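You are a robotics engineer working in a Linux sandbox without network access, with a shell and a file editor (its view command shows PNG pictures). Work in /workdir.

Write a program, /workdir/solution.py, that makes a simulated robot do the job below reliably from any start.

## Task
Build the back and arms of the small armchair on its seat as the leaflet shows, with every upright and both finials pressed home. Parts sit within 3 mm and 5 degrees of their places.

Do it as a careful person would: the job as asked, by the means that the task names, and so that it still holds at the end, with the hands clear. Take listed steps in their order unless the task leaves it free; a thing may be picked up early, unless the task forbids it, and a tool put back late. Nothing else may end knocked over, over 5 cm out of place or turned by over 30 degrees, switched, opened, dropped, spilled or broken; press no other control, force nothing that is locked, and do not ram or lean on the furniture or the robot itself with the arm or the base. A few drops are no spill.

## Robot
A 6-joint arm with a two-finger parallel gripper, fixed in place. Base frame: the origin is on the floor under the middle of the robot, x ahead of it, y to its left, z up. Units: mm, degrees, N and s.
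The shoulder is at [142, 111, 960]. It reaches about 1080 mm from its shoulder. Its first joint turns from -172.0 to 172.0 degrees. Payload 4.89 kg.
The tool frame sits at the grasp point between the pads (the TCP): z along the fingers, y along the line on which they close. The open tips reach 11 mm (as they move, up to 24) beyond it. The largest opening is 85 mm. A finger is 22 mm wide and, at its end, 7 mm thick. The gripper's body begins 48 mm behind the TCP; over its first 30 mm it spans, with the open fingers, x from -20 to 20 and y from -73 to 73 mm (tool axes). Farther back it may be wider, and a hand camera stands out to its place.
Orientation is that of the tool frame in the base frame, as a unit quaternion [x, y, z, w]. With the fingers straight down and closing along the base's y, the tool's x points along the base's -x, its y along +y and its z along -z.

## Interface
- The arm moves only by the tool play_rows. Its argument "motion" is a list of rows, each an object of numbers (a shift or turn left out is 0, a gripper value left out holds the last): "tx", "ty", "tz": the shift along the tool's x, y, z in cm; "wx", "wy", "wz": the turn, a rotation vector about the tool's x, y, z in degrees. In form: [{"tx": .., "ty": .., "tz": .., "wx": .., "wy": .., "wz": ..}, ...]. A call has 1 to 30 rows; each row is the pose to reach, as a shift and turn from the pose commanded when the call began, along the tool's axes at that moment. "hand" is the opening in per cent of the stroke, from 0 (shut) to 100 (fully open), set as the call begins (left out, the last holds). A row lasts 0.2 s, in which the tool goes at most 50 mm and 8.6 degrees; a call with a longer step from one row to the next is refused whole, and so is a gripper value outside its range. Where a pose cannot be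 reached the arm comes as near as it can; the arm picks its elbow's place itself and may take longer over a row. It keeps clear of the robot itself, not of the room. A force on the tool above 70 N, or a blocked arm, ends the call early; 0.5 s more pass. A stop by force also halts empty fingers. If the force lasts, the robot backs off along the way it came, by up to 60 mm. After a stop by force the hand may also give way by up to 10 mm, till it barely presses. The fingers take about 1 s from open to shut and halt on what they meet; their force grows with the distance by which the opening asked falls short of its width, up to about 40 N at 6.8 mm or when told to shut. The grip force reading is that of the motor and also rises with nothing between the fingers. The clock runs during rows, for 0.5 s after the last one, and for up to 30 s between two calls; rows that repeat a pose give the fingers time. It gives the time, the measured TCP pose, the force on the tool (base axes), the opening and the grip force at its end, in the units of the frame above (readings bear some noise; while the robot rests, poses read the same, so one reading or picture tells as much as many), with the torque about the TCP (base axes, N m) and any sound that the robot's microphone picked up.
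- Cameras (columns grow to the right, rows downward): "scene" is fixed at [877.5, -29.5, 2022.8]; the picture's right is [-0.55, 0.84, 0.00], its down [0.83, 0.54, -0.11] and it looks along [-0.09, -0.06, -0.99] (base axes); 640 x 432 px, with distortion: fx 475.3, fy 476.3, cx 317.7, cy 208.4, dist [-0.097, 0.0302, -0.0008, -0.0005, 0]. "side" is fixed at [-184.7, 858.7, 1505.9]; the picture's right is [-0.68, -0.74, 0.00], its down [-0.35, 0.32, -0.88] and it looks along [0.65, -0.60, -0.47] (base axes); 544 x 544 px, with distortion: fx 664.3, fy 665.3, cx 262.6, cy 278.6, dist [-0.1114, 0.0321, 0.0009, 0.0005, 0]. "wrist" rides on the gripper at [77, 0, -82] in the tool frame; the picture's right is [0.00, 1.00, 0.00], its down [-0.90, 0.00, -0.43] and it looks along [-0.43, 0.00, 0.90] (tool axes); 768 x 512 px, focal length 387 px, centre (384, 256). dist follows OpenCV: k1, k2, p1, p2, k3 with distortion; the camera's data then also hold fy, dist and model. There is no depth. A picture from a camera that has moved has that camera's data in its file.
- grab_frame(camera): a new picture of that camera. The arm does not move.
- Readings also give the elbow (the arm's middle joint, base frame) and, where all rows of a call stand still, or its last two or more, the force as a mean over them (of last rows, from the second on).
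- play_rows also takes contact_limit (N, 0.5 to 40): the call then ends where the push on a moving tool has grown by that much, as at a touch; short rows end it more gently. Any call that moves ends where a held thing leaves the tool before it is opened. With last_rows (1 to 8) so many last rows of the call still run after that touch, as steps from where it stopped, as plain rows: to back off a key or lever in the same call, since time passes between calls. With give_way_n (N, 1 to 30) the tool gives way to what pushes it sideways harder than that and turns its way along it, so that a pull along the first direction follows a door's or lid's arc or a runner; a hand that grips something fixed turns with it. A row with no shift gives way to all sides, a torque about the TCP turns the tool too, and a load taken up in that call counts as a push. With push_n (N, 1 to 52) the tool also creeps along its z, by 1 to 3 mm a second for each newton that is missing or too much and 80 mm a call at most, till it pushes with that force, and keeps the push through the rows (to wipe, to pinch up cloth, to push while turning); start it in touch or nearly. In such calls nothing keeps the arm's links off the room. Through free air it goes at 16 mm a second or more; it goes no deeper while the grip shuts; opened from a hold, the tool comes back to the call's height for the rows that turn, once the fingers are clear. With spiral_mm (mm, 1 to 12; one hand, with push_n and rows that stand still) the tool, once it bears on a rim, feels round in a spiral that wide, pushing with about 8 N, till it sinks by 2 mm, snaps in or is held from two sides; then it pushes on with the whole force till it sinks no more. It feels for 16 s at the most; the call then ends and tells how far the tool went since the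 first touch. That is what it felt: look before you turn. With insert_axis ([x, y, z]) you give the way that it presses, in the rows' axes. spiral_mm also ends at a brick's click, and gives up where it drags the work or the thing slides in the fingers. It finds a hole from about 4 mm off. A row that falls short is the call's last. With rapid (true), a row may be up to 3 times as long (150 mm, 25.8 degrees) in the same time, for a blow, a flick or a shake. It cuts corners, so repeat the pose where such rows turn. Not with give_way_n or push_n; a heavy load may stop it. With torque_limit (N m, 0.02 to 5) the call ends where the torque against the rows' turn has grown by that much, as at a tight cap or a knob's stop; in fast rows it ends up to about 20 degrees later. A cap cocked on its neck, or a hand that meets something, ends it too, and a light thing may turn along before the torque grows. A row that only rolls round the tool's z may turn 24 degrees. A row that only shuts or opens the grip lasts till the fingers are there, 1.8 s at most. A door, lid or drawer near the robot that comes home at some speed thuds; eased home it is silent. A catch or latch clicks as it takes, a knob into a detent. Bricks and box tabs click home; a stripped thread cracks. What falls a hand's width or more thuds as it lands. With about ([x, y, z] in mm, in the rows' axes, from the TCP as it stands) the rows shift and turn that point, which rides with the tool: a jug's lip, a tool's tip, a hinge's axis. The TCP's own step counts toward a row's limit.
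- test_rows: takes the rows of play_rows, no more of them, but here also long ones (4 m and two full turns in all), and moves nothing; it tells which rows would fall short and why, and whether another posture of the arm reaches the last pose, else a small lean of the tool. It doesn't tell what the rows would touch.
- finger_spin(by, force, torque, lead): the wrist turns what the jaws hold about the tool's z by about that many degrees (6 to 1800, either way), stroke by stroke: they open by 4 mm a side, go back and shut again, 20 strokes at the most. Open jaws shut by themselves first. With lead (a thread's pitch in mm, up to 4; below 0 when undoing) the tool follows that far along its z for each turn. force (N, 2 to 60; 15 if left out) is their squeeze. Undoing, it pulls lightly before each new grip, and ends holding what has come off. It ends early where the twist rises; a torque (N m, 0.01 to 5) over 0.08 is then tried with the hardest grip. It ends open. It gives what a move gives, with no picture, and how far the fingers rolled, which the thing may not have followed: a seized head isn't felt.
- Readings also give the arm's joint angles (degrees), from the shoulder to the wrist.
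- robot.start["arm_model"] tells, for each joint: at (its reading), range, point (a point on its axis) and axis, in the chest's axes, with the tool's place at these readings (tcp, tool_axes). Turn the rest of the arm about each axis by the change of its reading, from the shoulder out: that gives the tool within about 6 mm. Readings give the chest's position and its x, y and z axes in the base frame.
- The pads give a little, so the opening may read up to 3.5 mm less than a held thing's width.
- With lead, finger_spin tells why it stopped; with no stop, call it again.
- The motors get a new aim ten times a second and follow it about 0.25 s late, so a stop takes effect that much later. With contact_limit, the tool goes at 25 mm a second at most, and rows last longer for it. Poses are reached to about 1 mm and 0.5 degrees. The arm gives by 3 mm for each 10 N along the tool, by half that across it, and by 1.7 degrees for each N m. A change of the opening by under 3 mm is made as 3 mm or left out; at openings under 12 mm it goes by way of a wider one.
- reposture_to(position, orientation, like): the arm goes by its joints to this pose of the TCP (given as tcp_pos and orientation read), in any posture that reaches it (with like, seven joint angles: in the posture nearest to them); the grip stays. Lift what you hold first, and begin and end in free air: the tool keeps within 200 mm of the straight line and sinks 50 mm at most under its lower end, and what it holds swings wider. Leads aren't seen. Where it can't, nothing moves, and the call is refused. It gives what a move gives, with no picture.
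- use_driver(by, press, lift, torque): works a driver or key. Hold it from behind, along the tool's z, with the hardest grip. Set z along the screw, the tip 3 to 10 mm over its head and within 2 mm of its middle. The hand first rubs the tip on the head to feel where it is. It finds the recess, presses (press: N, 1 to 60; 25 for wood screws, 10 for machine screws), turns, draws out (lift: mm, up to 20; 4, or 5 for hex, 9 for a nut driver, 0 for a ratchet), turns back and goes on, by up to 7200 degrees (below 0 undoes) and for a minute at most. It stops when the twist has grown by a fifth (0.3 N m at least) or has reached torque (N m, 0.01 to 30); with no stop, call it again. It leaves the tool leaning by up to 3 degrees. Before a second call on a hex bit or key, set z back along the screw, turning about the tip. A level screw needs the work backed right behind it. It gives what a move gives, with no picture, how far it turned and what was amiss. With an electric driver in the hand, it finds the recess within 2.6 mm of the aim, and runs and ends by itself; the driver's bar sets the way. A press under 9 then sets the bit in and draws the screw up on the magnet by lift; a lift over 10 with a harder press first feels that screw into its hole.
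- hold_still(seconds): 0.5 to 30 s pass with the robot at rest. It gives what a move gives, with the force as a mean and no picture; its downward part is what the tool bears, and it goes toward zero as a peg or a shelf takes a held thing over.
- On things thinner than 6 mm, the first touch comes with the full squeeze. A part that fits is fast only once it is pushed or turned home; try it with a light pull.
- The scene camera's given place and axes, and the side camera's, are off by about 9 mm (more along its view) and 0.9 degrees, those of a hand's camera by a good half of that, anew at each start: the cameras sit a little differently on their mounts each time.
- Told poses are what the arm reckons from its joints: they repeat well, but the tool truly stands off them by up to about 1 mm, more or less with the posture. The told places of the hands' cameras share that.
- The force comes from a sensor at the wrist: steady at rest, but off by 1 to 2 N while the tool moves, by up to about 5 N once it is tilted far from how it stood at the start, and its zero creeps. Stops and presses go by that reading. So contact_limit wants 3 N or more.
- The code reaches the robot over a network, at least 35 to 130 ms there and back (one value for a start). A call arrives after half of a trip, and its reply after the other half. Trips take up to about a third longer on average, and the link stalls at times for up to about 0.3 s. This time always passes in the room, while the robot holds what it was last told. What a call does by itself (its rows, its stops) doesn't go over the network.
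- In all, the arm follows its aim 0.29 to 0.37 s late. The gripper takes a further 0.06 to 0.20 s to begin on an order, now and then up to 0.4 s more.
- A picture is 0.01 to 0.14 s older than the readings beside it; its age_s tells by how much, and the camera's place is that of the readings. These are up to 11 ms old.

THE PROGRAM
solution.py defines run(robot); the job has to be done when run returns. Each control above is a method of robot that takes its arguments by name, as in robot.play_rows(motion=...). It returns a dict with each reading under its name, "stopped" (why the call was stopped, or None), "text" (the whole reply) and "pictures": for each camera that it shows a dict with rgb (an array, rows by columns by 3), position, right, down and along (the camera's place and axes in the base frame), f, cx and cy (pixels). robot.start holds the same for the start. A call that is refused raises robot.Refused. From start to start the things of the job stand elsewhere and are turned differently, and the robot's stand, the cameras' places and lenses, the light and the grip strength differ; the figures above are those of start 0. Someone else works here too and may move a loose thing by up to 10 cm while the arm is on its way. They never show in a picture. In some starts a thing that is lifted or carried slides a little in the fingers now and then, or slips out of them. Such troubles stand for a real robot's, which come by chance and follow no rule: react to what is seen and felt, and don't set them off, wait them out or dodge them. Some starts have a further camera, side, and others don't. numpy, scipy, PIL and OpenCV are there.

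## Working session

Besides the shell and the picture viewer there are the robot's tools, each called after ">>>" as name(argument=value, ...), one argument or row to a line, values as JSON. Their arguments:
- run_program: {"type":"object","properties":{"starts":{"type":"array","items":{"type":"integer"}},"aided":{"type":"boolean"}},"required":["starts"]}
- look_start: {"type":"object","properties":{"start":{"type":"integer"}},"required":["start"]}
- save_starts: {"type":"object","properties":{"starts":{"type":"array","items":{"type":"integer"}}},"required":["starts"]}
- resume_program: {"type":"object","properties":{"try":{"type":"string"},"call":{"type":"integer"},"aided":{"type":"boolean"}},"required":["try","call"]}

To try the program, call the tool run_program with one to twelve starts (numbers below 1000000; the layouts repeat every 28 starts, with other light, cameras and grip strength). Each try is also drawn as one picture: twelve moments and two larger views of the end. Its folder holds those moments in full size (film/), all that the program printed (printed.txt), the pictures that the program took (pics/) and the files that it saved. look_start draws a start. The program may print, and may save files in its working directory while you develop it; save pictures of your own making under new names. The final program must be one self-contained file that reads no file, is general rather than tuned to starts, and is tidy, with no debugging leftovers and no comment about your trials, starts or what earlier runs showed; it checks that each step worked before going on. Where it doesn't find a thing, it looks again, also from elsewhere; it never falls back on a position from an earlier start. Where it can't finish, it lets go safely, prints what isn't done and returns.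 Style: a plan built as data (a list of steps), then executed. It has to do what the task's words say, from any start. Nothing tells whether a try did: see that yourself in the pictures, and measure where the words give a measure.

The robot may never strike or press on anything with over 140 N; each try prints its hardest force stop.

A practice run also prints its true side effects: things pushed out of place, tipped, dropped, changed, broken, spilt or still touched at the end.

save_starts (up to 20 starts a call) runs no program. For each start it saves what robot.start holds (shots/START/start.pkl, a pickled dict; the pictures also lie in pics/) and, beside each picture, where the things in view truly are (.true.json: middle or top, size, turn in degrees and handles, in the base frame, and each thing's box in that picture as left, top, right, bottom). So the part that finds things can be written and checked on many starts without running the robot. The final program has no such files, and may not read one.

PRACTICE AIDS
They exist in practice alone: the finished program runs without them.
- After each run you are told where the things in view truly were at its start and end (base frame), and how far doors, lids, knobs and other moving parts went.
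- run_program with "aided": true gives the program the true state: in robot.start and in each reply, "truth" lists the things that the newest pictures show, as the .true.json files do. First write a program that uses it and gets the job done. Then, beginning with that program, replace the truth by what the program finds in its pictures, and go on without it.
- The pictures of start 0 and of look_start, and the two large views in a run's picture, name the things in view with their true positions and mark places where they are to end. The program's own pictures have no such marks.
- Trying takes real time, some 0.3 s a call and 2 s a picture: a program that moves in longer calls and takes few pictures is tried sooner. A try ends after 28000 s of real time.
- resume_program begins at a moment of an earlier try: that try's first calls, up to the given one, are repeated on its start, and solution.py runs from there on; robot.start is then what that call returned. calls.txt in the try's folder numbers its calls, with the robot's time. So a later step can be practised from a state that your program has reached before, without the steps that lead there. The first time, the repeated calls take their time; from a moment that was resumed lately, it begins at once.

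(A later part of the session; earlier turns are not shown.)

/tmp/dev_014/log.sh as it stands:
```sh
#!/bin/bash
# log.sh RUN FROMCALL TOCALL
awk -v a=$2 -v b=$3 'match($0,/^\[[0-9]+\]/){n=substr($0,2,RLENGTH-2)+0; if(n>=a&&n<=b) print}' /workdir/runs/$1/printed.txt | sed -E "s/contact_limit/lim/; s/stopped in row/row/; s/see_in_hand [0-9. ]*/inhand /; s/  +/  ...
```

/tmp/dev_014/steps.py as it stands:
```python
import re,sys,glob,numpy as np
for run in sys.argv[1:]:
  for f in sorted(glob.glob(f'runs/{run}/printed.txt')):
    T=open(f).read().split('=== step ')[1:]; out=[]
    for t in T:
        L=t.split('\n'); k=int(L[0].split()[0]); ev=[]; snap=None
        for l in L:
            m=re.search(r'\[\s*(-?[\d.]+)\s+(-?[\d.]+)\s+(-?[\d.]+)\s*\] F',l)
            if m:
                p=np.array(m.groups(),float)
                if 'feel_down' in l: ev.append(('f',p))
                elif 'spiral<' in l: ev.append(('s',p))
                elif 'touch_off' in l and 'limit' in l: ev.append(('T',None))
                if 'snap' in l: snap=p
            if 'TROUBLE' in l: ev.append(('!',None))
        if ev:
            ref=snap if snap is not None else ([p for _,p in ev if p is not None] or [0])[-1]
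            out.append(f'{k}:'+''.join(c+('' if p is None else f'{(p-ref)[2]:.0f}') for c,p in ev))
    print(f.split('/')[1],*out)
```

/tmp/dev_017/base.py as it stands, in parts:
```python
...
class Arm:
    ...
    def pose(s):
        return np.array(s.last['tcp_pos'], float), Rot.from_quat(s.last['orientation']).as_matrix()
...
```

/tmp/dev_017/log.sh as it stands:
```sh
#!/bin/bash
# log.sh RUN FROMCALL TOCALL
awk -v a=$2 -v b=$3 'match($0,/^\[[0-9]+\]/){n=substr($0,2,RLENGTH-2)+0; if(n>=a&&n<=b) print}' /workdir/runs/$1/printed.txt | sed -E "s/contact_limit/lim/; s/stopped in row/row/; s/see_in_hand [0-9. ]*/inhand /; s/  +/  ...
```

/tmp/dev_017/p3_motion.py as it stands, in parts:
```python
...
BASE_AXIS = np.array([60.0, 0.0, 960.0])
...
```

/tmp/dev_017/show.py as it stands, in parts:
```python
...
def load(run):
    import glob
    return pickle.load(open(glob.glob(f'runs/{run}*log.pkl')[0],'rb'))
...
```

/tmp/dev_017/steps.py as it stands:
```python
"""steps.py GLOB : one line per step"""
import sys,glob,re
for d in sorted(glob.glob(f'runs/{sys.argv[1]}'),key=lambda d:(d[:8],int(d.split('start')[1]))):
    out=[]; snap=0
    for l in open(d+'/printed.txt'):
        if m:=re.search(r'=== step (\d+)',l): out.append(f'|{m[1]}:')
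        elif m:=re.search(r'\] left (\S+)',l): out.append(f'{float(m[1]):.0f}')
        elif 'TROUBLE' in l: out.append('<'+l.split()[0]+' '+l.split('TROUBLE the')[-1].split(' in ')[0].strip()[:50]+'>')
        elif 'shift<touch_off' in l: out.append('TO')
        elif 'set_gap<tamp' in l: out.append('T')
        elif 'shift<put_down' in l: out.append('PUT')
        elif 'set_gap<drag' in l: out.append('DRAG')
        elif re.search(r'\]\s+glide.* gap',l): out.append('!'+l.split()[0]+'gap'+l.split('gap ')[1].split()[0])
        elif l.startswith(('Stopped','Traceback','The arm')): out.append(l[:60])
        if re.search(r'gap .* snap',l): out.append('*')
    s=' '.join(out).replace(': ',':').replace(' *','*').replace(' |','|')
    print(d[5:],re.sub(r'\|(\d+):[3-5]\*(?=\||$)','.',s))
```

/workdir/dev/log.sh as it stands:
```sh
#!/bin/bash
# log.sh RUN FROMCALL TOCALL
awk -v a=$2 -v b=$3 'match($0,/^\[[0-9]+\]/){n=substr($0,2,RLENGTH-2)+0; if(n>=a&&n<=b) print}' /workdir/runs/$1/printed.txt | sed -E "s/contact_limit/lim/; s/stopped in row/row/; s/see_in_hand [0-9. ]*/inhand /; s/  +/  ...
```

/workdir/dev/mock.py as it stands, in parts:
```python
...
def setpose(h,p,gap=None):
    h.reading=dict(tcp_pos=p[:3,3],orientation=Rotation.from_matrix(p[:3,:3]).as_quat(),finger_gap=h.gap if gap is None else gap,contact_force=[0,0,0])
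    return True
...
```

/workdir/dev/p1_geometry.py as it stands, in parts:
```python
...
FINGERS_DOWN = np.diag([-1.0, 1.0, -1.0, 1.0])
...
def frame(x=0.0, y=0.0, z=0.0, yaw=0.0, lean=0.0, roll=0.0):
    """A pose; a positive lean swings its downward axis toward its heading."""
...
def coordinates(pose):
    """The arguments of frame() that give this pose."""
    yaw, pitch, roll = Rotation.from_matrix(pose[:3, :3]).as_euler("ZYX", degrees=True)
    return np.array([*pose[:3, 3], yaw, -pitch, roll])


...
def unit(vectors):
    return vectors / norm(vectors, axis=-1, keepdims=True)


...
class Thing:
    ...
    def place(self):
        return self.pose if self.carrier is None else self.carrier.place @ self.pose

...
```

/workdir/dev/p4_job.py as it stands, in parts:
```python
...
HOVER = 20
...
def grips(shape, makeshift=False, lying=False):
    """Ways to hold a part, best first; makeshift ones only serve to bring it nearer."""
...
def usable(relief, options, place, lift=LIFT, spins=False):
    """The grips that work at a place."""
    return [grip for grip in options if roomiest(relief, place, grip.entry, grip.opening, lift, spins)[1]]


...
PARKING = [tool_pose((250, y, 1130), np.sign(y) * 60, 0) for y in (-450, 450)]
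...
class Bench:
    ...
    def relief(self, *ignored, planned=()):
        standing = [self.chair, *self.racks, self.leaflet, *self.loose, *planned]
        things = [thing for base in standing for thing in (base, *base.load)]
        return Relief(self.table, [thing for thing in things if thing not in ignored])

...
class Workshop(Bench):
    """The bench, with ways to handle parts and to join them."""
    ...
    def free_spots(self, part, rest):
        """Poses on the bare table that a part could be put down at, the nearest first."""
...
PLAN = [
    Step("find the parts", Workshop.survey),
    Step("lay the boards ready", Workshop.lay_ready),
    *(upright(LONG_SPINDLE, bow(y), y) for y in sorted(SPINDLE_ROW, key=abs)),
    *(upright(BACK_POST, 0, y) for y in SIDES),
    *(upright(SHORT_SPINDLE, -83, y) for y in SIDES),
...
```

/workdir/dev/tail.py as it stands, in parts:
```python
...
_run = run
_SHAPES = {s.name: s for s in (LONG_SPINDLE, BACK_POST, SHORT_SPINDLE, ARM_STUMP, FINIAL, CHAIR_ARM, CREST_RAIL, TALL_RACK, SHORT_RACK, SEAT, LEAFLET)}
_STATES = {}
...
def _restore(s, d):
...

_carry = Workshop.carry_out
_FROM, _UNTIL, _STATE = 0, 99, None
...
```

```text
.                                                                                                                                                                                                                                                                                                                                                                                                                                                                                                                                                                                                                                                                                                                            
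calls 221 real 363 cpu 39

start 24: the program ran to its end; ended at 1380 s after 576 calls; force stops 0; side effects: none; picture: runs/019_start24/film.png
truly, at the start (base frame, mm): chair arm middle [607.0, -531.0, 749.0], turned -76.0 degrees; chair arm middle [687.0, -671.0, 749.0], turned 107.0 degrees; curved crest rail middle [773.0, 284.0, 761.0], turned 167.0 degrees; back post middle [805.0, 119.0, 883.0], turned -93.0 degrees; back post middle [803.0, 63.0, 883.0], turned -93.0 degrees; long spindle middle [749.0, 122.0, 863.0], turned -93.0 degrees; long spindle middle [747.0, 66.0, 863.0], turned -93.0 degrees; long spindle middle [694.0, 124.0, 863.0], turned -93.0 degrees; long spindle middle [691.0, 68.0, 863.0], turned -93.0 degrees; long spindle middle [636.0, 99.0, 863.0], turned -93.0 degrees; arm stump middle [803.0, -360.0, 814.0], turned -83.0 degrees; arm stump middle [810.0, -415.0, 814.0], turned -83.0 degrees; short spindle middle [747.0, -367.0, 814.0], turned -83.0 degrees; short spindle middle [754.0, -422.0, 814.0], turned -83.0 degrees; ball finial middle [692.0, -374.0, 791.0], turned -83.0 degrees; ball finial middle [699.0, -429.0, 791.0], turned -83.0 degrees
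truly, at the end (base frame, mm): chair arm middle [659.0, -270.0, 876.0], turned -90.0 degrees; chair arm middle [659.0, -30.0, 876.0], turned -90.0 degrees; curved crest rail middle [755.0, -150.0, 983.0], turned -90.0 degrees; back post middle [748.0, -30.0, 882.0], turned -140.0 degrees; back post middle [748.0, -270.0, 882.0], turned -110.0 degrees; long spindle middle [763.0, -74.0, 861.0], turned -158.0 degrees; long spindle middle [763.0, -226.0, 861.0], turned -41.0 degrees; long spindle middle [771.0, -112.0, 861.0], turned -113.0 degrees; long spindle middle [771.0, -188.0, 861.0], turned -44.0 degrees; long spindle middle [774.0, -150.0, 861.0], turned -114.0 degrees; arm stump middle [582.0, -270.0, 812.0], turned -109.0 degrees; arm stump middle [582.0, -30.0, 812.0], turned -76.0 degrees; short spindle middle [665.0, -270.0, 812.0], turned -84.0 degrees; short spindle middle [665.0, -30.0, 812.0], turned -54.0 degrees; ball finial middle [748.0, -270.0, 1020.0], turned -107.0 degrees; ball finial middle [748.0, -30.0, 1020.0], turned -76.0 degrees
in  [ 743.1  -27.7 1033.6] F [-0.5  0.2 18.5] M0.12 gap 26.4 43.5  snap 
[572]    shift<relax<press  [ 743.2  -27.8 1033.7] F [-0.2  0.4  7.2] M0.11 gap 26.4 43.8   
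[573]    shift<relax<press  [ 743.3  -27.7 1033.7] F [0.1 0.4 3.6] M0.20 gap 26.4 43.7   
[574]    set_gap<let_go<press_in {'hand': 45.9} [ 743.3  -27.7 1033.7] F [-0.2  0.4  3.2] M0.16 gap 39.3 0.2   
.                                                                                                                                                                                                                                                                                                                                                                                                                                                                                                                                                                                                                                                                                                                            
.                                                                                                                                                                                                                                                                                                                                                                                                                                                                                                                                                                                                                                                                                                                            
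.                                                                                                                                                                                                                                                                                                                                                                                                                                                                                                                                                                                                                                                                                                                            
calls 576 real 967 cpu 39

start 25: the program ran to its end; ended at 1296 s after 528 calls; force stops 0; side effects: none; picture: runs/019_start25/film.png
truly, at the start (base frame, mm): chair arm middle [790.0, -316.0, 749.0], turned -86.0 degrees; chair arm middle [765.0, -472.0, 749.0], turned -20.0 degrees; curved crest rail middle [719.0, 470.0, 761.0], turned -11.0 degrees; back post middle [810.0, 346.0, 883.0], turned -89.0 degrees; back post middle [810.0, 290.0, 883.0], turned -89.0 degrees; long spindle middle [754.0, 345.0, 863.0], turned -89.0 degrees; long spindle middle [754.0, 289.0, 863.0], turned -89.0 degrees; long spindle middle [698.0, 344.0, 863.0], turned -89.0 degrees; long spindle middle [698.0, 288.0, 863.0], turned -89.0 degrees; long spindle middle [642.0, 315.0, 863.0], turned -89.0 degrees; arm stump middle [784.0, -177.0, 814.0], turned -89.0 degrees; arm stump middle [785.0, -233.0, 814.0], turned -89.0 degrees; short spindle middle [728.0, -178.0, 814.0], turned -89.0 degrees; short spindle middle [729.0, -234.0, 814.0], turned -89.0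 degrees; ball finial middle [672.0, -179.0, 791.0], turned -89.0 degrees; ball finial middle [673.0, -235.0, 791.0], turned -89.0 degrees
truly, at the end (base frame, mm): chair arm middle [709.0, -69.0, 876.0], turned -90.0 degrees; chair arm middle [709.0, 170.0, 876.0], turned -90.0 degrees; curved crest rail middle [806.0, 51.0, 983.0], turned -90.0 degrees; back post middle [798.0, 171.0, 882.0], turned -156.0 degrees; back post middle [798.0, -69.0, 882.0], turned -66.0 degrees; long spindle middle [814.0, 127.0, 861.0], turned -171.0 degrees; long spindle middle [814.0, -25.0, 861.0], turned -61.0 degrees; long spindle middle [822.0, 89.0, 861.0], turned -125.0 degrees; long spindle middle [822.0, 13.0, 861.0], turned -36.0 degrees; long spindle middle [824.0, 51.0, 861.0], turned -113.0 degrees; arm stump middle [632.0, -70.0, 812.0], turned -82.0 degrees; arm stump middle [632.0, 170.0, 812.0], turned -55.0 degrees; short spindle middle [715.0, -70.0, 813.0], turned -81.0 degrees; short spindle middle [715.0, 170.0, 812.0], turned -56.0 degrees; ball finial middle [798.0, -70.0, 1020.0], turned -87.0 degrees; ball finial middle [798.0, 170.0, 1020.0], turned -58.0 degrees
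 [ 792.1  168.9 1033. ] F [-1.8 -2.8 16.2] M0.24 gap 26.5 26.8  snap 
[524]    shift<relax<press  [ 792.2  168.8 1033. ] F [ 0.4 -1.2  6.2] M0.38 gap 26.5 27.0   
[525]    shift<relax<press  [ 792.3  168.8 1033. ] F [-0.2 -1.4  0.9] M0.32 gap 26.5 26.2   
[526]    set_gap<let_go<press_in {'hand': 45.9} [ 792.3  168.8 1033.1] F [-0.8 -1.1  0.2] M0.17 gap 38.7 0.2   
.                                                                                                                                                                                                                                                                                                                                                                                                                                                                                                                                                                                                                                                                                                                            
.                                                                                                                                                                                                                                                                                                                                                                                                                                                                                                                                                                                                                                                                                                                            
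.                                                                                                                                                                                                                                                                                                                                                                                                                                                                                                                                                                                                                                                                                                                            
calls 528 real 987 cpu 40

start 26: the program ran to its end; ended at 1331 s after 545 calls; force stops 0; side effects: none; picture: runs/019_start26/film.png
truly, at the start (base frame, mm): chair arm middle [782.0, -461.0, 749.0], turned -89.0 degrees; chair arm middle [746.0, -609.0, 749.0], turned 38.0 degrees; curved crest rail middle [776.0, 351.0, 761.0], turned 156.0 degrees; back post middle [854.0, 170.0, 883.0], turned -91.0 degrees; back post middle [853.0, 114.0, 883.0], turned -91.0 degrees; long spindle middle [798.0, 171.0, 863.0], turned -91.0 degrees; long spindle middle [797.0, 115.0, 863.0], turned -91.0 degrees; long spindle middle [742.0, 172.0, 863.0], turned -91.0 degrees; long spindle middle [741.0, 116.0, 863.0], turned -91.0 degrees; long spindle middle [686.0, 145.0, 863.0], turned -91.0 degrees; arm stump middle [899.0, -329.0, 814.0], turned -92.0 degrees; arm stump middle [897.0, -385.0, 814.0], turned -92.0 degrees; short spindle middle [843.0, -327.0, 814.0], turned -92.0 degrees; short spindle middle [841.0, -383.0, 814.0], turned -92.0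 degrees; ball finial middle [787.0, -325.0, 791.0], turned -92.0 degrees; ball finial middle [785.0, -381.0, 791.0], turned -92.0 degrees
truly, at the end (base frame, mm): chair arm middle [759.0, 20.0, 876.0], turned -90.0 degrees; chair arm middle [759.0, -220.0, 876.0], turned -90.0 degrees; curved crest rail middle [855.0, -100.0, 983.0], turned -90.0 degrees; back post middle [848.0, 20.0, 882.0], turned -142.0 degrees; back post middle [848.0, -220.0, 882.0], turned -66.0 degrees; long spindle middle [863.0, -24.0, 861.0], turned -106.0 degrees; long spindle middle [863.0, -176.0, 861.0], turned -42.0 degrees; long spindle middle [871.0, -62.0, 861.0], turned -114.0 degrees; long spindle middle [871.0, -138.0, 861.0], turned -36.0 degrees; long spindle middle [874.0, -100.0, 861.0], turned -111.0 degrees; arm stump middle [682.0, -220.0, 813.0], turned -95.0 degrees; arm stump middle [682.0, 20.0, 812.0], turned -66.0 degrees; short spindle middle [765.0, -220.0, 812.0], turned -86.0 degrees; short spindle middle [765.0, 20.0, 812.0], turned -65.0 degrees; ball finial middle [848.0, -220.0, 1020.0], turned -113.0 degrees; ball finial middle [848.0, 20.0, 1020.0], turned -38.0 degrees
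press_in  [ 840.4   17.4 1032.2] F [ 3.9  1.8 15.5] M0.03 gap 26.9 25.8  snap 
[540]    shift<relax<press  [ 840.5   17.4 1032.2] F [1.5 0.6 6. ] M0.14 gap 26.9 25.9   
[541]    shift<relax<press  [ 840.6   17.4 1032.3] F [1.2 0.3 1.2] M0.14 gap 26.9 25.7   
[542]    set_gap<let_go<press_in {'hand': 45.9} [ 840.6   17.4 1032.3] F [1.  0.2 0.5] M0.15 gap 39.0 0.1   
.                                                                                                                                                                                                                                                                                                                                                                                                                                                                                                                                                                                                                                                                                                                            
.                                                                                                                                                                                                                                                                                                                                                                                                                                                                                                                                                                                                                                                                                                                            
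.                                                                                                                                                                                                                                                                                                                                                                                                                                                                                                                                                                                                                                                                                                                            
calls 545 real 989 cpu 37

start 27: the program ran to its end; ended at 1228 s after 530 calls; force stops 0; side effects: none; picture: runs/019_start27/film.png
truly, at the start (base frame, mm): chair arm middle [791.0, -320.0, 749.0], turned -98.0 degrees; chair arm middle [746.0, -444.0, 749.0], turned -76.0 degrees; curved crest rail middle [742.0, 455.0, 761.0], turned 173.0 degrees; back post middle [738.0, 349.0, 883.0], turned -77.0 degrees; back post middle [751.0, 294.0, 883.0], turned -77.0 degrees; long spindle middle [683.0, 336.0, 863.0], turned -77.0 degrees; long spindle middle [696.0, 281.0, 863.0], turned -77.0 degrees; long spindle middle [629.0, 323.0, 863.0], turned -77.0 degrees; long spindle middle [642.0, 268.0, 863.0], turned -77.0 degrees; long spindle middle [581.0, 283.0, 863.0], turned -77.0 degrees; arm stump middle [844.0, -182.0, 814.0], turned -93.0 degrees; arm stump middle [842.0, -238.0, 814.0], turned -93.0 degrees; short spindle middle [788.0, -179.0, 814.0], turned -93.0 degrees; short spindle middle [786.0, -235.0, 814.0], turned -93.0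 degrees; ball finial middle [732.0, -176.0, 791.0], turned -93.0 degrees; ball finial middle [730.0, -232.0, 791.0], turned -93.0 degrees
truly, at the end (base frame, mm): chair arm middle [709.0, -70.0, 876.0], turned -90.0 degrees; chair arm middle [709.0, 170.0, 876.0], turned -90.0 degrees; curved crest rail middle [805.0, 50.0, 983.0], turned -90.0 degrees; back post middle [798.0, 170.0, 882.0], turned -142.0 degrees; back post middle [798.0, -70.0, 882.0], turned -61.0 degrees; long spindle middle [813.0, 126.0, 861.0], turned -105.0 degrees; long spindle middle [814.0, -26.0, 862.0], turned -38.0 degrees; long spindle middle [821.0, 88.0, 861.0], turned -110.0 degrees; long spindle middle [821.0, 12.0, 861.0], turned -36.0 degrees; long spindle middle [824.0, 50.0, 861.0], turned -102.0 degrees; arm stump middle [632.0, -70.0, 812.0], turned -87.0 degrees; arm stump middle [632.0, 170.0, 812.0], turned -59.0 degrees; short spindle middle [715.0, -70.0, 812.0], turned -85.0 degrees; short spindle middle [715.0, 170.0, 812.0], turned -60.0 degrees; ball finial middle [798.0, -70.0, 1020.0], turned -78.0 degrees; ball finial middle [798.0, 170.0, 1020.0], turned -61.0 degrees
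 [ 790.4  168.2 1031.9] F [ 1.  -0.4 16.5] M0.17 gap 26.0 37.0  snap 
[526]    shift<relax<press  [ 790.6  168.2 1032. ] F [ 0.1 -0.8  6.7] M0.21 gap 26.0 36.5   
[527]    shift<relax<press  [ 790.6  168.2 1032. ] F [-0.1 -0.8  3.5] M0.20 gap 26.0 36.9   
[528]    set_gap<let_go<press_in {'hand': 45.9} [ 790.8  168.  1031.1] F [ 0.2 -0.7  1.3] M0.13 gap 39.7 0.0   
.                                                                                                                                                                                                                                                                                                                                                                                                                                                                                                                                                                                                                                                                                                                            
.                                                                                                                                                                                                                                                                                                                                                                                                                                                                                                                                                                                                                                                                                                                            
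.                                                                                                                                                                                                                                                                                                                                                                                                                                                                                                                                                                                                                                                                                                                            
calls 530 real 991 cpu 38

start 1: the program ran to its end; ended at 1282 s after 554 calls; force stops 0; side effects: none; picture: runs/019_start1/film.png
truly, at the start (base frame, mm): chair arm middle [766.0, -422.0, 749.0], turned -92.0 degrees; chair arm middle [838.0, -585.0, 749.0], turned -172.0 degrees; curved crest rail middle [778.0, 379.0, 761.0], turned -14.0 degrees; back post middle [796.0, 220.0, 883.0], turned -99.0 degrees; back post middle [787.0, 165.0, 883.0], turned -99.0 degrees; long spindle middle [741.0, 229.0, 863.0], turned -99.0 degrees; long spindle middle [732.0, 174.0, 863.0], turned -99.0 degrees; long spindle middle [686.0, 238.0, 863.0], turned -99.0 degrees; long spindle middle [677.0, 183.0, 863.0], turned -99.0 degrees; long spindle middle [626.0, 219.0, 863.0], turned -99.0 degrees; arm stump middle [872.0, -264.0, 814.0], turned -75.0 degrees; arm stump middle [887.0, -318.0, 814.0], turned -75.0 degrees; short spindle middle [818.0, -278.0, 814.0], turned -75.0 degrees; short spindle middle [833.0, -332.0, 814.0], turned -75.0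 degrees; ball finial middle [764.0, -293.0, 791.0], turned -75.0 degrees; ball finial middle [779.0, -347.0, 791.0], turned -75.0 degrees
truly, at the end (base frame, mm): chair arm middle [708.0, -171.0, 876.0], turned -90.0 degrees; chair arm middle [708.0, 69.0, 876.0], turned -90.0 degrees; curved crest rail middle [805.0, -51.0, 983.0], turned -90.0 degrees; back post middle [798.0, 69.0, 882.0], turned -155.0 degrees; back post middle [797.0, -171.0, 882.0], turned -74.0 degrees; long spindle middle [813.0, 25.0, 861.0], turned -120.0 degrees; long spindle middle [813.0, -127.0, 861.0], turned -52.0 degrees; long spindle middle [821.0, -13.0, 861.0], turned -126.0 degrees; long spindle middle [821.0, -89.0, 861.0], turned -47.0 degrees; long spindle middle [823.0, -51.0, 861.0], turned -124.0 degrees; arm stump middle [631.0, -171.0, 812.0], turned -89.0 degrees; arm stump middle [632.0, 69.0, 813.0], turned -44.0 degrees; short spindle middle [714.0, -171.0, 812.0], turned -65.0 degrees; short spindle middle [715.0, 69.0, 812.0], turned -44.0 degrees; ball finial middle [797.0, -171.0, 1020.0], turned -36.0 degrees; ball finial middle [798.0, 69.0, 1020.0], turned -38.0 degrees
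 [ 789.5   68.1 1033. ] F [ 2.9  2.4 15.7] M0.18 gap 26.4 28.2  snap 
[550]    shift<relax<press  [ 789.8   68.1 1033. ] F [-0.9  1.3  5.6] M0.21 gap 26.4 27.8   
[551]    shift<relax<press  [ 789.8   68.1 1033. ] F [-1.   1.2  1.8] M0.25 gap 26.4 27.8   
[552]    set_gap<let_go<press_in {'hand': 45.9} [ 789.8   68.1 1033.1] F [-1.2  0.8  0.8] M0.11 gap 38.8 0.0   
.                                                                                                                                                                                                                                                                                                                                                                                                                                                                                                                                                                                                                                                                                                                            
.                                                                                                                                                                                                                                                                                                                                                                                                                                                                                                                                                                                                                                                                                                                            
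.                                                                                                                                                                                                                                                                                                                                                                                                                                                                                                                                                                                                                                                                                                                            
calls 554 real 987 cpu 41

start 2: the program ran to its end; ended at 1425 s after 599 calls; force stops 0; side effects: none; picture: runs/019_start2/film.png
truly, at the start (base frame, mm): chair arm middle [787.0, -388.0, 749.0], turned -102.0 degrees; chair arm middle [734.0, -526.0, 749.0], turned -91.0 degrees; curved crest rail middle [888.0, 450.0, 761.0], turned 14.0 degrees; back post middle [838.0, 279.0, 883.0], turned -98.0 degrees; back post middle [831.0, 224.0, 883.0], turned -98.0 degrees; long spindle middle [783.0, 287.0, 863.0], turned -98.0 degrees; long spindle middle [775.0, 232.0, 863.0], turned -98.0 degrees; long spindle middle [727.0, 295.0, 863.0], turned -98.0 degrees; long spindle middle [720.0, 239.0, 863.0], turned -98.0 degrees; long spindle middle [668.0, 275.0, 863.0], turned -98.0 degrees; arm stump middle [785.0, -234.0, 814.0], turned -89.0 degrees; arm stump middle [786.0, -290.0, 814.0], turned -89.0 degrees; short spindle middle [729.0, -235.0, 814.0], turned -89.0 degrees; short spindle middle [730.0, -291.0, 814.0], turned -89.0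 degrees; ball finial middle [673.0, -236.0, 791.0], turned -89.0 degrees; ball finial middle [674.0, -292.0, 791.0], turned -89.0 degrees
truly, at the end (base frame, mm): chair arm middle [758.0, -120.0, 876.0], turned -90.0 degrees; chair arm middle [759.0, 119.0, 876.0], turned -90.0 degrees; curved crest rail middle [855.0, -1.0, 983.0], turned -90.0 degrees; back post middle [848.0, 120.0, 882.0], turned -144.0 degrees; back post middle [847.0, -120.0, 882.0], turned -122.0 degrees; long spindle middle [863.0, 76.0, 861.0], turned -119.0 degrees; long spindle middle [863.0, -76.0, 861.0], turned -116.0 degrees; long spindle middle [871.0, 38.0, 861.0], turned -136.0 degrees; long spindle middle [871.0, -38.0, 861.0], turned -44.0 degrees; long spindle middle [874.0, 0.0, 861.0], turned -123.0 degrees; arm stump middle [682.0, -120.0, 813.0], turned -83.0 degrees; arm stump middle [682.0, 120.0, 812.0], turned -60.0 degrees; short spindle middle [765.0, -120.0, 812.0], turned -82.0 degrees; short spindle middle [765.0, 120.0, 812.0], turned -59.0 degrees; ball finial middle [848.0, 120.0, 1020.0], turned -87.0 degrees; ball finial middle [848.0, -120.0, 1020.0], turned -95.0 degrees
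s_in  [ 839.9  121.6 1032.6] F [ 3.2  2.3 13.8] M0.31 gap 26.5 24.7  snap 
[595]    shift<relax<press  [ 840.1  121.5 1032.6] F [2.1 2.3 3.1] M0.29 gap 26.5 24.5   
[596]    shift<relax<press  [ 840.1  121.5 1032.6] F [2.3 2.3 1.4] M0.25 gap 26.5 24.7   
[597]    set_gap<let_go<press_in {'hand': 45.9} [ 840.1  121.6 1032.3] F [ 1.8  2.4 -1. ] M0.29 gap 38.8 0.1   
.                                                                                                                                                                                                                                                                                                                                                                                                                                                                                                                                                                                                                                                                                                                            
.                                                                                                                                                                                                                                                                                                                                                                                                                                                                                                                                                                                                                                                                                                                            
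.                                                                                                                                                                                                                                                                                                                                                                                                                                                                                                                                                                                                                                                                                                                            
calls 599 real 1084 cpu 49

start 11: the program ran to its end; ended at 1440 s after 599 calls; force stops 0; side effects: none; picture: runs/019_start11/film.png
truly, at the start (base frame, mm): chair arm middle [857.0, -545.0, 749.0], turned -91.0 degrees; chair arm middle [876.0, -677.0, 749.0], turned -47.0 degrees; curved crest rail middle [910.0, 290.0, 761.0], turned 175.0 degrees; back post middle [870.0, 149.0, 883.0], turned -88.0 degrees; back post middle [871.0, 93.0, 883.0], turned -88.0 degrees; long spindle middle [814.0, 148.0, 863.0], turned -88.0 degrees; long spindle middle [815.0, 92.0, 863.0], turned -88.0 degrees; long spindle middle [758.0, 146.0, 863.0], turned -88.0 degrees; long spindle middle [759.0, 90.0, 863.0], turned -88.0 degrees; long spindle middle [703.0, 117.0, 863.0], turned -88.0 degrees; arm stump middle [849.0, -372.0, 814.0], turned -79.0 degrees; arm stump middle [859.0, -427.0, 814.0], turned -79.0 degrees; short spindle middle [794.0, -382.0, 814.0], turned -79.0 degrees; short spindle middle [804.0, -437.0, 814.0], turned -79.0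 degrees; ball finial middle [739.0, -393.0, 791.0], turned -79.0 degrees; ball finial middle [749.0, -448.0, 791.0], turned -79.0 degrees
truly, at the end (base frame, mm): chair arm middle [809.0, -269.0, 876.0], turned -90.0 degrees; chair arm middle [808.0, -29.0, 876.0], turned -90.0 degrees; curved crest rail middle [905.0, -149.0, 983.0], turned -90.0 degrees; back post middle [897.0, -29.0, 882.0], turned -142.0 degrees; back post middle [898.0, -269.0, 882.0], turned -108.0 degrees; long spindle middle [913.0, -73.0, 861.0], turned -99.0 degrees; long spindle middle [913.0, -225.0, 861.0], turned -100.0 degrees; long spindle middle [921.0, -111.0, 861.0], turned -113.0 degrees; long spindle middle [921.0, -187.0, 861.0], turned -39.0 degrees; long spindle middle [924.0, -149.0, 861.0], turned -110.0 degrees; arm stump middle [732.0, -270.0, 812.0], turned -75.0 degrees; arm stump middle [731.0, -30.0, 812.0], turned -54.0 degrees; short spindle middle [815.0, -269.0, 812.0], turned -71.0 degrees; short spindle middle [814.0, -29.0, 812.0], turned -52.0 degrees; ball finial middle [898.0, -269.0, 1020.0], turned -76.0 degrees; ball finial middle [897.0, -29.0, 1020.0], turned -59.0 degrees
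[ 889.9  -26.9 1032.3] F [ 5.  -2.5 18.6] M0.09 gap 26.0 42.0  snap 
[594]    shift<relax<press  [ 890.4  -27.3 1032.4] F [ 2.4 -0.8  7.7] M0.14 gap 26.0 41.5   
[595]    shift<relax<press  [ 890.5  -27.3 1032.4] F [ 1.8 -0.9  3.1] M0.14 gap 26.0 42.1   
[596]    set_gap<let_go<press_in {'hand': 45.9} [ 890.6  -27.1 1031.5] F [ 0.8 -0.2  0.8] M0.07 gap 39.2 0.1   
.                                                                                                                                                                                                                                                                                                                                                                                                                                                                                                                                                                                                                                                                                                                            
.                                                                                                                                                                                                                                                                                                                                                                                                                                                                                                                                                                                                                                                                                                                            
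.                                                                                                                                                                                                                                                                                                                                                                                                                                                                                                                                                                                                                                                                                                                            
calls 599 real 1057 cpu 49
```

```bash
cd /workdir; python dev/steps.py '019_*' | cut -c1-700
```

```text
019_start0 |0:|1:|2:11*|3:14 11*.|5:11*....|10:11*|11:11*|12:11*|13:(-1.,0.2) L-11 1|14:(-1.,-0.1) DRAG DRAG L-10 -0|15:(-0.1,-0.6) (-0.2,0.1) DRAG DRAG DRAG DRAG <[522] crest rail isn't where it was seen> ![525]gap14.3 <[525] [525] TROUBLE a move was refused (row 1 steps fart> ![528]gap14.3 <[528] [528] TROUBLE a move was refused (row 1 steps fart> ![531]gap14.3 <[531] [531] TROUBLE a move was refused (row 1 steps fart> ![534]gap14.3 <[534] [534] TROUBLE a move was refused (row 1 steps fart> ![537]gap14.3 <[537] [537] TROUBLE a move was refused (row 1 steps fart> Stopped, as a move was refused (row 1 steps farther than a r
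019_start1 |0:|1:|2:11*|3:11*|4:11*|5:10*.|7:11*.|9:10*.|11:10*|12:13 5*|13:(-0.1,0.6) L-22 -2|14:(-1.5,0.9) L-9 2|15:(-1.6,1.2) (-0.4,-0.1) L-10 0|16:(-1.1,-0.4) 0*|17:(-2.2,-1.2) 0*
019_start2 |0:|1:.|3:11*.|5:11*|6:11*|7:11*|8:![224]gap23.2 10*...|12:11*|13:(-1.1,-0.1) ![355]gap51.2 <[355] hand was stopped> (-1.,-0.) L-10 1|14:(-1.6,0.7) L-10 -0|15:(-0.7,-0.2) (-0.7,0.6) <[448] crest rail has slid> PUT (-0.6,-0.1) (-0.5,0.6) <[483] crest rail has slid> PUT (-0.9,-0.2) (-0.5,0.7) L-12 1|16:(-1.5,0.3) 1*|17:(-0.4,0.1) 0*
019_start11 |0:|1:|2:![54]gap14.3 5*|3:11*...|7:13 5*...|11:11*|12:11*|13:(-0.8,0.4) L-10 0|14:(-0.4,0.4) DRAG DRAG DRAG L-12 0|15:(-0.8,-1.1) (-0.9,-0.8) PUT PUT L-11 0|16:(-0.8,1.9) 1*|17:(-2.2,1.6) 1*
019_start19 |0:|1:|2:TO 5*|3:11*|4:![129]gap22.1 ![130]gap10.2 <[132] long spindle doesn't sit right> <[134] long spindle doesn't sit right> PUT <[154] long spindle isn't where it was> <[164] long spindle isn't where it was> <[174] long spindle isn't where it was> <[182] long spindle isn't where it was seen> <[190] long spindle isn't where it was seen> Stopped, as the long spindle isn't where it was seen. Not do
019_start20 |0:|1:|2:6*|3:10*|4:11*|5:11*|6:11*|7:11*|8:14 11*..|11:11*|12:11*|13:(-2.2,-1.3 s0.83) (-1.5,-1.7) L-10 1|14:(0.4,-1.6) L-11 0|15:(-0.9,-0.2) (1.1,-0.9) L-10 0|16:(-0.6,-1.7) 8 (-1.4,-3.3 s0.74) 7 -0*|17:(-1.2,-1.4) 0*
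019_start21 |0:|1:PUT PUT|2:![75]gap16.5 ![76]gap11.5 <[78] long spindle doesn't sit right> <[80] long spindle doesn't sit right> PUT 11*|3:10*|4:12*.|6:16 12*|7:11*|8:12*.|10:10*.|12:10*|13:(-0.3,0.3) L-11 1|14:(-1.1,0.2) L-10 0|15:(-0.9,-0.1) (-0.1,0.3) PUT PUT L-10 0|16:![576]gap26.3 (-1.5,-0.6) 1*|17:(-1.6,-1.4) 1*
019_start23 |0:|1:|2:11*|3:11*..|6:![172]gap11.6 <[174] hand fell short of its goal> <[176] long spindle doesn't sit right> <[180] hand fell short of its goal> <[189] long spindle isn't where it was seen> <[199] long spindle isn't where it was seen> <[209] long spindle isn't where it was seen> <[219] long spindle isn't where it was seen> Stopped, as the long spindle isn't where it was seen. Not do
019_start24 |0:|1:|2:10*|3:![89]gap13.9 5*.|5:11*..|8:11*.|10:10*|11:11*|12:10*|13:(-1.6,0.1) (-1.,-0.2) L-10 0|14:(-0.9,0.7) L-10 0|15:(-2.4,1.3) (0.2,1.) L-11 -0|16:![528]gap26.4 (-0.9,0.1) 1*|17:(-0.9,-0.1) 1*
019_start25 |0:|1:|2:11*|3:11*.|5:11*.|7:![191]gap23.1 12*|8:11*|9:11*|10:11*|11:10*|12:10*|13:(-2.2,-1.4) L-12 2|14:(-0.6,-0.2) <[394] chair arm doesn't come free> (-0.3,-0.) L-12 2|15:(1.,-0.5) (0.4,-0.7) L-11 0|16:(-0.4,1.1) 1*|17:(-0.5,0.9) 0*
019_start26 |0:|1:PUT PUT.|3:11*|4:11*|5:11*.|7:11*|8:11*|9:10*|10:10*.|12:11*|13:(-1.6,-0.1) L-10 1|14:(-1.,0.4) L-10 0|15:(-1.,-0.1) (0.3,-0.3) L-8 0|16:(-1.8,1.) 2*|17:(-1.4,-0.5) 0*
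019_start27 |0:|1:|2:11*.|4:11*..|7:11*|8:12*|9:11*|10:11*|11:10*|12:![341]gap17.7 TO 10*|13:(-2.,-0.) L-10 -0|14:(0.2,-0.8) L-11 -0|15:(0.6,-1.2) (0.1,1.2) L-10 1|16:(-1.7,-0.9) 0*|17:(-0.3,-0.4) 0*
```

```bash
cd /workdir; dev/log.sh 019_start19 120 156 190 | grep -v "find "; echo; dev/log.sh 019_start23 164 181 190; echo; dev/log.sh 019_start21 68 82 190
```

```text
[121] fit#13 confirm long spindle moved [0. -0.1 0. 0. 0. -0.] share 0.99 yaw 22.3 true-fit [-0.7 -0.6 -0.4] yaw -88.0 tilt 0
[125] set_gap<take<fetch hand: 0.0 [766.9 290.2 853.9] F [1.7 -0.4 -1.3] M0.09 gap 14.1 33.0 
[126] shift<take<fetch lim: 7 [767.5 290.8 899.4] F [1.5 -0. -1.6] M0.08 gap 12.8 32.4 
[129] glide<travel<enter [582.6 26.9 888.2] F [2.2 5.3 -0.] M0.66 gap 22.1 23.3 
[130] glide<travel<enter [866.1 39.6 888.6] F [1.6 -0.1 -1.8] M0.09 gap 10.2 28.1 
[132] TROUBLE the long spindle doesnt sit right in the fingers in see_in_hand<outer<enter
[132] fit#14 inhand long spindle moved [15.7 2.3 1.2 0.5 -8.9 0.] share 0.37 yaw -2.2 true-fit [-38.4 2.3 -26.2] yaw 147.0 tilt 34
[133] set_gap<free_hand hand: 0.0 [865.5 39.6 887.9] F [1.1 0.1 -1.7] M0.11 gap 9.9 28.4 
[134] TROUBLE the long spindle doesnt sit right in the fingers in see_in_hand<outer<free_hand
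[134] fit#15 inhand long spindle moved [7. 0.3 -127.8 -0. -4. -0.] share 0.34 yaw -2.4 true-fit [4.5 -40.4 91.6] yaw -109.0 tilt 0
[135] shift<set_back<free_hand lim: 5 [865.5 39.5 907.6] F [1. 0.2 -2.1] M0.19 gap 9.9 28.3 
[142] shift<put_down<set_back lim: 5 [598.9 231.6 794.6] F [0.5 3.1 -0.6] M0.22 gap 9.9 28.3 row 5: touch 
[143] set_gap<let_go<put_down hand: 30.6 [598.8 230.9 795.] F [-1. 3.3 0.2] M0.23 gap 27.2 0.0 
[150] fit#16 locate 0.58 0.41 long spindle moved [-0.3 -33.3 -5.9 -6.6 -0. -0.1] share 0.58 yaw -67.4 true-fit [-21.1 3.9 40.9] yaw -159.0 tilt 113
[151] set_gap<take<move_aside hand: 27.1 [566.7 232.3 989.8] F [0.6 -0.1 -0.6] M0.01 gap 23.0 0.1 
[154] fit#17 confirm long spindle moved [0. 1.1 -0. 0. -0. 0.] share 0.01 yaw -67.4 true-fit [-20.1 4.3 40.9] yaw -159.0 tilt 113
[154] TROUBLE the long spindle isnt where it was in confirm<take<move_aside<fetch

[164] set_gap<take<fetch hand: 30.6 [643.2 125. 990.9] F [-1.4 -2.5 0.9] M0.37 gap 25.6 0.0 
[166] fit#18 confirm long spindle moved [-0.1 0.5 0. 0. 0. 0.] share 0.87 yaw 20.9 true-fit [0.2 -0.9 -1.1] yaw -91.0 tilt 0
[168] set_gap<take<fetch hand: 0.0 [667. 232. 855.1] F [-4.3 -4.6 3.1] M0.47 gap 14.4 43.9 
[169] shift<take<fetch lim: 7 [666.8 231.5 900.1] F [-4.3 -4.4 2.6] M0.43 gap 14.4 43.9 
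[172] glide<travel<enter [696.2 23.7 911.2] F [-4.7 -2.4 5.4] M0.47 gap 11.6 44.1 
[174] TROUBLE the hand fell short of its goal in glide<travel<enter
[175] set_gap<free_hand hand: 0.0 [760. 25.6 907.2] F [2. -3.3 39.9] M0.49 gap 11.6 43.3 
[176] TROUBLE the long spindle doesnt sit right in the fingers in see_in_hand<outer<free_hand
[176] fit#19 inhand long spindle moved [14.7 -0. -62.7 0.1 -8.4 0.] share 0.54 yaw 2.1 true-fit [-15.1 0.4 22.7] yaw -107.0 tilt 11
[177] shift<set_back<free_hand lim: 5 [759.8 25.5 907.] F [1.9 -3.3 35.7] M0.45 gap 11.6 43.8 
[179] set_gap<let_go<set_back hand: 30.6 [759.4 25.5 907.] F [-4.3 -3.7 3.] M0.44 gap 25.6 0.0 
[180] TROUBLE the hand fell short of its goal in glide<let_go<set_back<free_hand

[69] fit#7 confirm long spindle moved [-0.2 -0.4 0. 0. 0. -0.] share 0.94 yaw 12.9 true-fit [0.7 0.8 0.1] yaw -91.0 tilt 0
[71] set_gap<take<fetch hand: 0.0 [777.2 164.1 853.8] F [-0.4 -1.1 1.5] M0.15 gap 14.3 29.4 
[72] shift<take<fetch lim: 7 [777. 164.2 898.5] F [-0.1 -1.4 0.6] M0.16 gap 14.3 29.5 
[75] glide<travel<enter [638.9 -66.6 891.3] F [2. 3.7 9.1] M1.06 gap 16.5 25.2 
[76] glide<travel<enter [918.3 -101. 881.7] F [0.3 -1.5 1.2] M0.21 gap 11.5 27.3 
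[78] TROUBLE the long spindle doesnt sit right in the fingers in see_in_hand<outer<enter
[78] fit#8 inhand long spindle moved [-6.9 1.6 -31.4 0.2 3.9 -0.] share 0.31 yaw -6.7 true-fit [-44.1 4.1 -7.2] yaw -125.0 tilt 40
[79] set_gap<free_hand hand: 0.0 [917.7 -100.5 887.8] F [0.3 -1.5 0.8] M0.21 gap 11.5 27.3 
[80] TROUBLE the long spindle doesnt sit right in the fingers in see_in_hand<outer<free_hand
[80] fit#9 inhand long spindle moved [-7.8 -0.2 -80. -0.1 4.4 0.] share 0.34 yaw -6.7 true-fit [-43.7 5.5 41.4] yaw -125.0 tilt 40
[81] shift<set_back<free_hand lim: 5 [918.5 -100.2 908.1] F [0.3 -1.1 0.6] M0.18 gap 11.5 27.6 
```

```bash
cd /workdir; dev/log.sh 019_start0 470 526 170 | grep -vE "find |set_gap"; ls runs/019_start19/film runs/019_start19/pics | head -60 | tr '\n' ' '
```

```text
[470] fit#55 locate 1.00 0.06 crest rail moved [-0. -0.1 0. 0. 0. -0.1] share 1.00 yaw -115.9 true-fit [-0.6 2.1 -0.5] yaw 154.0 tilt 0
[477] shift<drag<fetch lim: 4 [779.7 416.2 807.] F [-1. -0.1 1.9] M0.06 gap 14.3 0.0 row 17: touch 
[478] shift<drag<fetch [779.6 416.1 806.9] F [-1.9 -0.1 6.6] M0.11 gap 14.3 0.0 
[479] shift<drag<fetch [732.4 388.6 806.8] F [1.3 1.4 6.5] M0.07 gap 14.0 0.0 
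[480] shift<drag<fetch [732.2 388. 824.2] F [-0.5 0.2 0.8] M0.06 gap 14.3 0.0 
[482] fit#56 locate 1.00 0.05 crest rail moved [0.5 0.6 0. 0. 0. -0.] share 1.00 yaw -115.9 true-fit [-0.3 2.4 -0.5] yaw 154.0 tilt 0
[489] shift<drag<fetch lim: 4 [731.9 388.2 807.] F [-1.1 0.2 1.5] M0.08 gap 14.3 0.0 row 17: touch 
[490] shift<drag<fetch [731.8 388.2 806.8] F [-1.5 0.2 6.7] M0.13 gap 14.3 0.1 
[491] shift<drag<fetch [677.2 387.5 806.9] F [0.5 -0.7 7.6] M0.18 gap 14.3 1.6 
[492] shift<drag<fetch [676.6 388. 824.5] F [-1.3 -0.1 0.8] M0.06 gap 14.3 0.1 
[494] fit#57 locate 0.96 0.05 crest rail moved [0.3 0.7 0. 0. 0. 0.1] share 0.96 yaw -115.8 true-fit [-0.9 2. -0.5] yaw 154.0 tilt 0
[501] shift<drag<fetch lim: 4 [677.7 386.8 807.] F [-1.8 -0.7 1.8] M0.09 gap 14.3 0.1 row 17: touch 
[502] shift<drag<fetch [678.1 387. 806.9] F [-1.9 -0.4 7.] M0.14 gap 14.3 0.1 
[503] shift<drag<fetch [624. 385.1 807.2] F [1. -0.3 6.3] M0.10 gap 14.3 0.6 
[504] shift<drag<fetch [623. 385.6 824.4] F [-0.2 0.1 0.5] M0.04 gap 14.3 0.1 
[506] fit#58 locate 0.92 0.04 crest rail moved [-0.9 0.4 0. 0. 0. -0.] share 0.92 yaw -115.8 true-fit [-0.6 1.4 -0.5] yaw 154.0 tilt 0
[513] shift<drag<fetch lim: 4 [623.1 386.4 807.1] F [-0.8 -0.1 1.3] M0.06 gap 14.3 0.2 row 17: touch 
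[514] shift<drag<fetch [623. 386.3 807.] F [-1.2 0.2 6.9] M0.09 gap 14.3 0.0 
[515] shift<drag<fetch [568.7 381.4 804.4] F [-1. 0.7 1.3] M0.14 gap 14.3 0.1 thud, thud 
[516] shift<drag<fetch [568.7 381.6 823.9] F [-0.1 0.4 0.3] M0.06 gap 14.3 0.0 
[522] TROUBLE the crest rail isnt where it was seen in locate<outer<fetch
[522] fit#59 locate 0.00 0.00 crest rail moved [441.2 -156.4 0. 0. 0. 15.] share 0.00 yaw -100.8 true-fit [350.3 -15.7 -740.5] yaw 113.0 tilt 0
[525] glide<travel<overviews [249.7 326.1 1129.9] F [0. 0.3 -0.4] M0.06 gap 14.3 0.0 time: 1243.5
[525] TROUBLE a move was refused (row 1 steps farther than a row can; nothing moved) in play<glide<travel<overviews
runs/019_start19/film: 00_0s.png 01_23s.png 02_47s.png 03_83s.png 04_113s.png 05_150s.png 06_189s.png 07_240s.png 08_297s.png 09_366s.png 10_427s.png 11_502s.png  runs/019_start19/pics: 000_scene.json 000_scene.png 000_side.json 000_side.png 000_wrist.json 000_wrist.png 006_scene.json 006_scene.png 010_wrist.json 010_wrist.png 013_wrist.json 013_wrist.png 016_wrist.json 016_wrist.png 019_wrist.json 019_wrist.png 022_wrist.json 022_wrist.png 024_wrist.json 024_wrist.png 027_wrist.json 027_wrist.png 030_wrist.json 030_wrist.png 032_wrist.json 032_wrist.png 035_wrist.json 035_wrist.png 043_wrist.json 043_wrist.png 051_wrist.json 051_wrist.png 060_wrist.json 060_wrist.png 074_wrist.json 074_wrist.png 085_wrist.json 085_wrist.png 102_wrist.json 102_wrist.png 111_wrist.json 111_wrist.png 123_wrist.json 123_wrist.png 143_wrist.json 
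```

```bash
cd /workdir; grep -A12 '^\[525\] *glide' runs/019_start0/printed.txt | cut -c1-300; grep -nE "^52[2-6]\b" runs/019_start0/calls.txt | cut -c1-400; cat > /tmp/d5.py <<'P'
import sys,pickle,time
sys.argv=['x']; __name__='x'; exec(open('dev/mock.py').read())
src=open('dev/tail.py').read(); exec(src[src.index('_SHAPES ='):src.index('_carry = ')]); _S={}
class R: start=dict(finger_gap=50); Refused=KeyError
def state(run,k):
    s=Workshop(R); _restore(s,pickle.load(open(f'runs/{run}/states.pkl','rb'))[k]); setpose(s.hand,PARKING[0]); return s
P
cat > /tmp/d6.py <<'P'
exec(open('/tmp/d5.py').read())
s=state('019_start0',15); step=PLAN[15]; part=s.loose[0]; home=s.chair.place@step.place; relief=s.relief(part)
proper=usable(relief,grips(part.shape),home,step.depth+HOVER)
print([tuple(coordinates(g.pose@FINGERS_DOWN)[[1,3,4]].round()) for g in proper], coordinates(part.pose), s.chair.pose[:2,3])
print(len(usable(relief,grips(part.shape,True),part.pose)))
t=time.time(); n=0
for spot in s.free_spots(part,part.rest):
    n+=1; farther = frame(*20 * unit((spot[:3, 3] - BASE_AXIS) * [1, 1, 0])) @ spot
    if usable(relief, usable(relief, proper, farther), spot): print(coordinates(spot)[[0,1,3]],end=' ')
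print(n,time.time()-t)
P
python /tmp/d6.py | cut -c1-1500; grep -n -A12 "def free_spots" dev/p4_job.py
```

```text
[525]    glide<travel<overviews  [ 249.7  326.1 1129.9] F [ 0.   0.3 -0.4] M0.06 gap 14.3 0.0   time: 1243.5
tcp_pos: [249.7, 326.1, 1129.9]
orientation: [-0.371, 0.928, 0.001, -0.001]
contact_force: [0.0, 0.3, -0.4]
moment: [-0.06, -0.01, -0.02]
finger_gap: 14.3
finger_force: 0.0
joint angles: [39.0, -19.1, 0.0, 107.5, 88.3, 89.9, -4.7]
elbow:
[525] TROUBLE a move was refused (row 1 steps farther than a row can; nothing moved) in play<glide<travel<overviews
[527] find tall rack [764. 252. 740.   6.  -0.   0.] 0.97 
[527] find short rack [ 776.2 -311.9  740.   174.    -0.     0. ] 0.97 
[527] find crest rail [1204.1 -210.5  740.    -8.    -0.     0. ] 0.19 true-fit [-615.   256.6 -740. ] yaw 113.0 tilt 0
522:522 1234.5 s grab_frame
523:523 1239.2 s play_rows
524:524 1239.2 s grab_frame
525:525 1243.5 s play_rows
526:526 1245.9 s play_rows
[] [ 792.  432.  740. -116.   -0.    0.] [898. -52.]
302
172 0.15465307235717773
310:    def free_spots(self, part, rest):
311-        """Poses on the bare table that a part could be put down at, the nearest first."""
312-        relief, (chart, top) = self.relief(part), self.table_top
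313-        inside = cv2.erode(top, np.ones((15, 15), np.uint8))
314-        here = moved(part.place, part.shape.centre)[:2]
315-        spots = sorted(product(range(520, 1000, 40), range(-640, 640, 40)),
316-                       key=lambda spot: norm(spot - here) + 2 * max(norm(spot - BASE_AXIS[:2]), 750))
317-        for (x, y), turn in product(spots, (0, 30, -30, 60, -60, 90, -90, 120, -120)):
318-            pose = frame(x, y, self.table, bearing((x, y)) + turn) @ rest
319-            rim = moved(pose, part.shape.points)
320-            if inside[chart.cells(rim)].all() and relief.room(rim, 36) > -1:
321-                yield pose
322-
```

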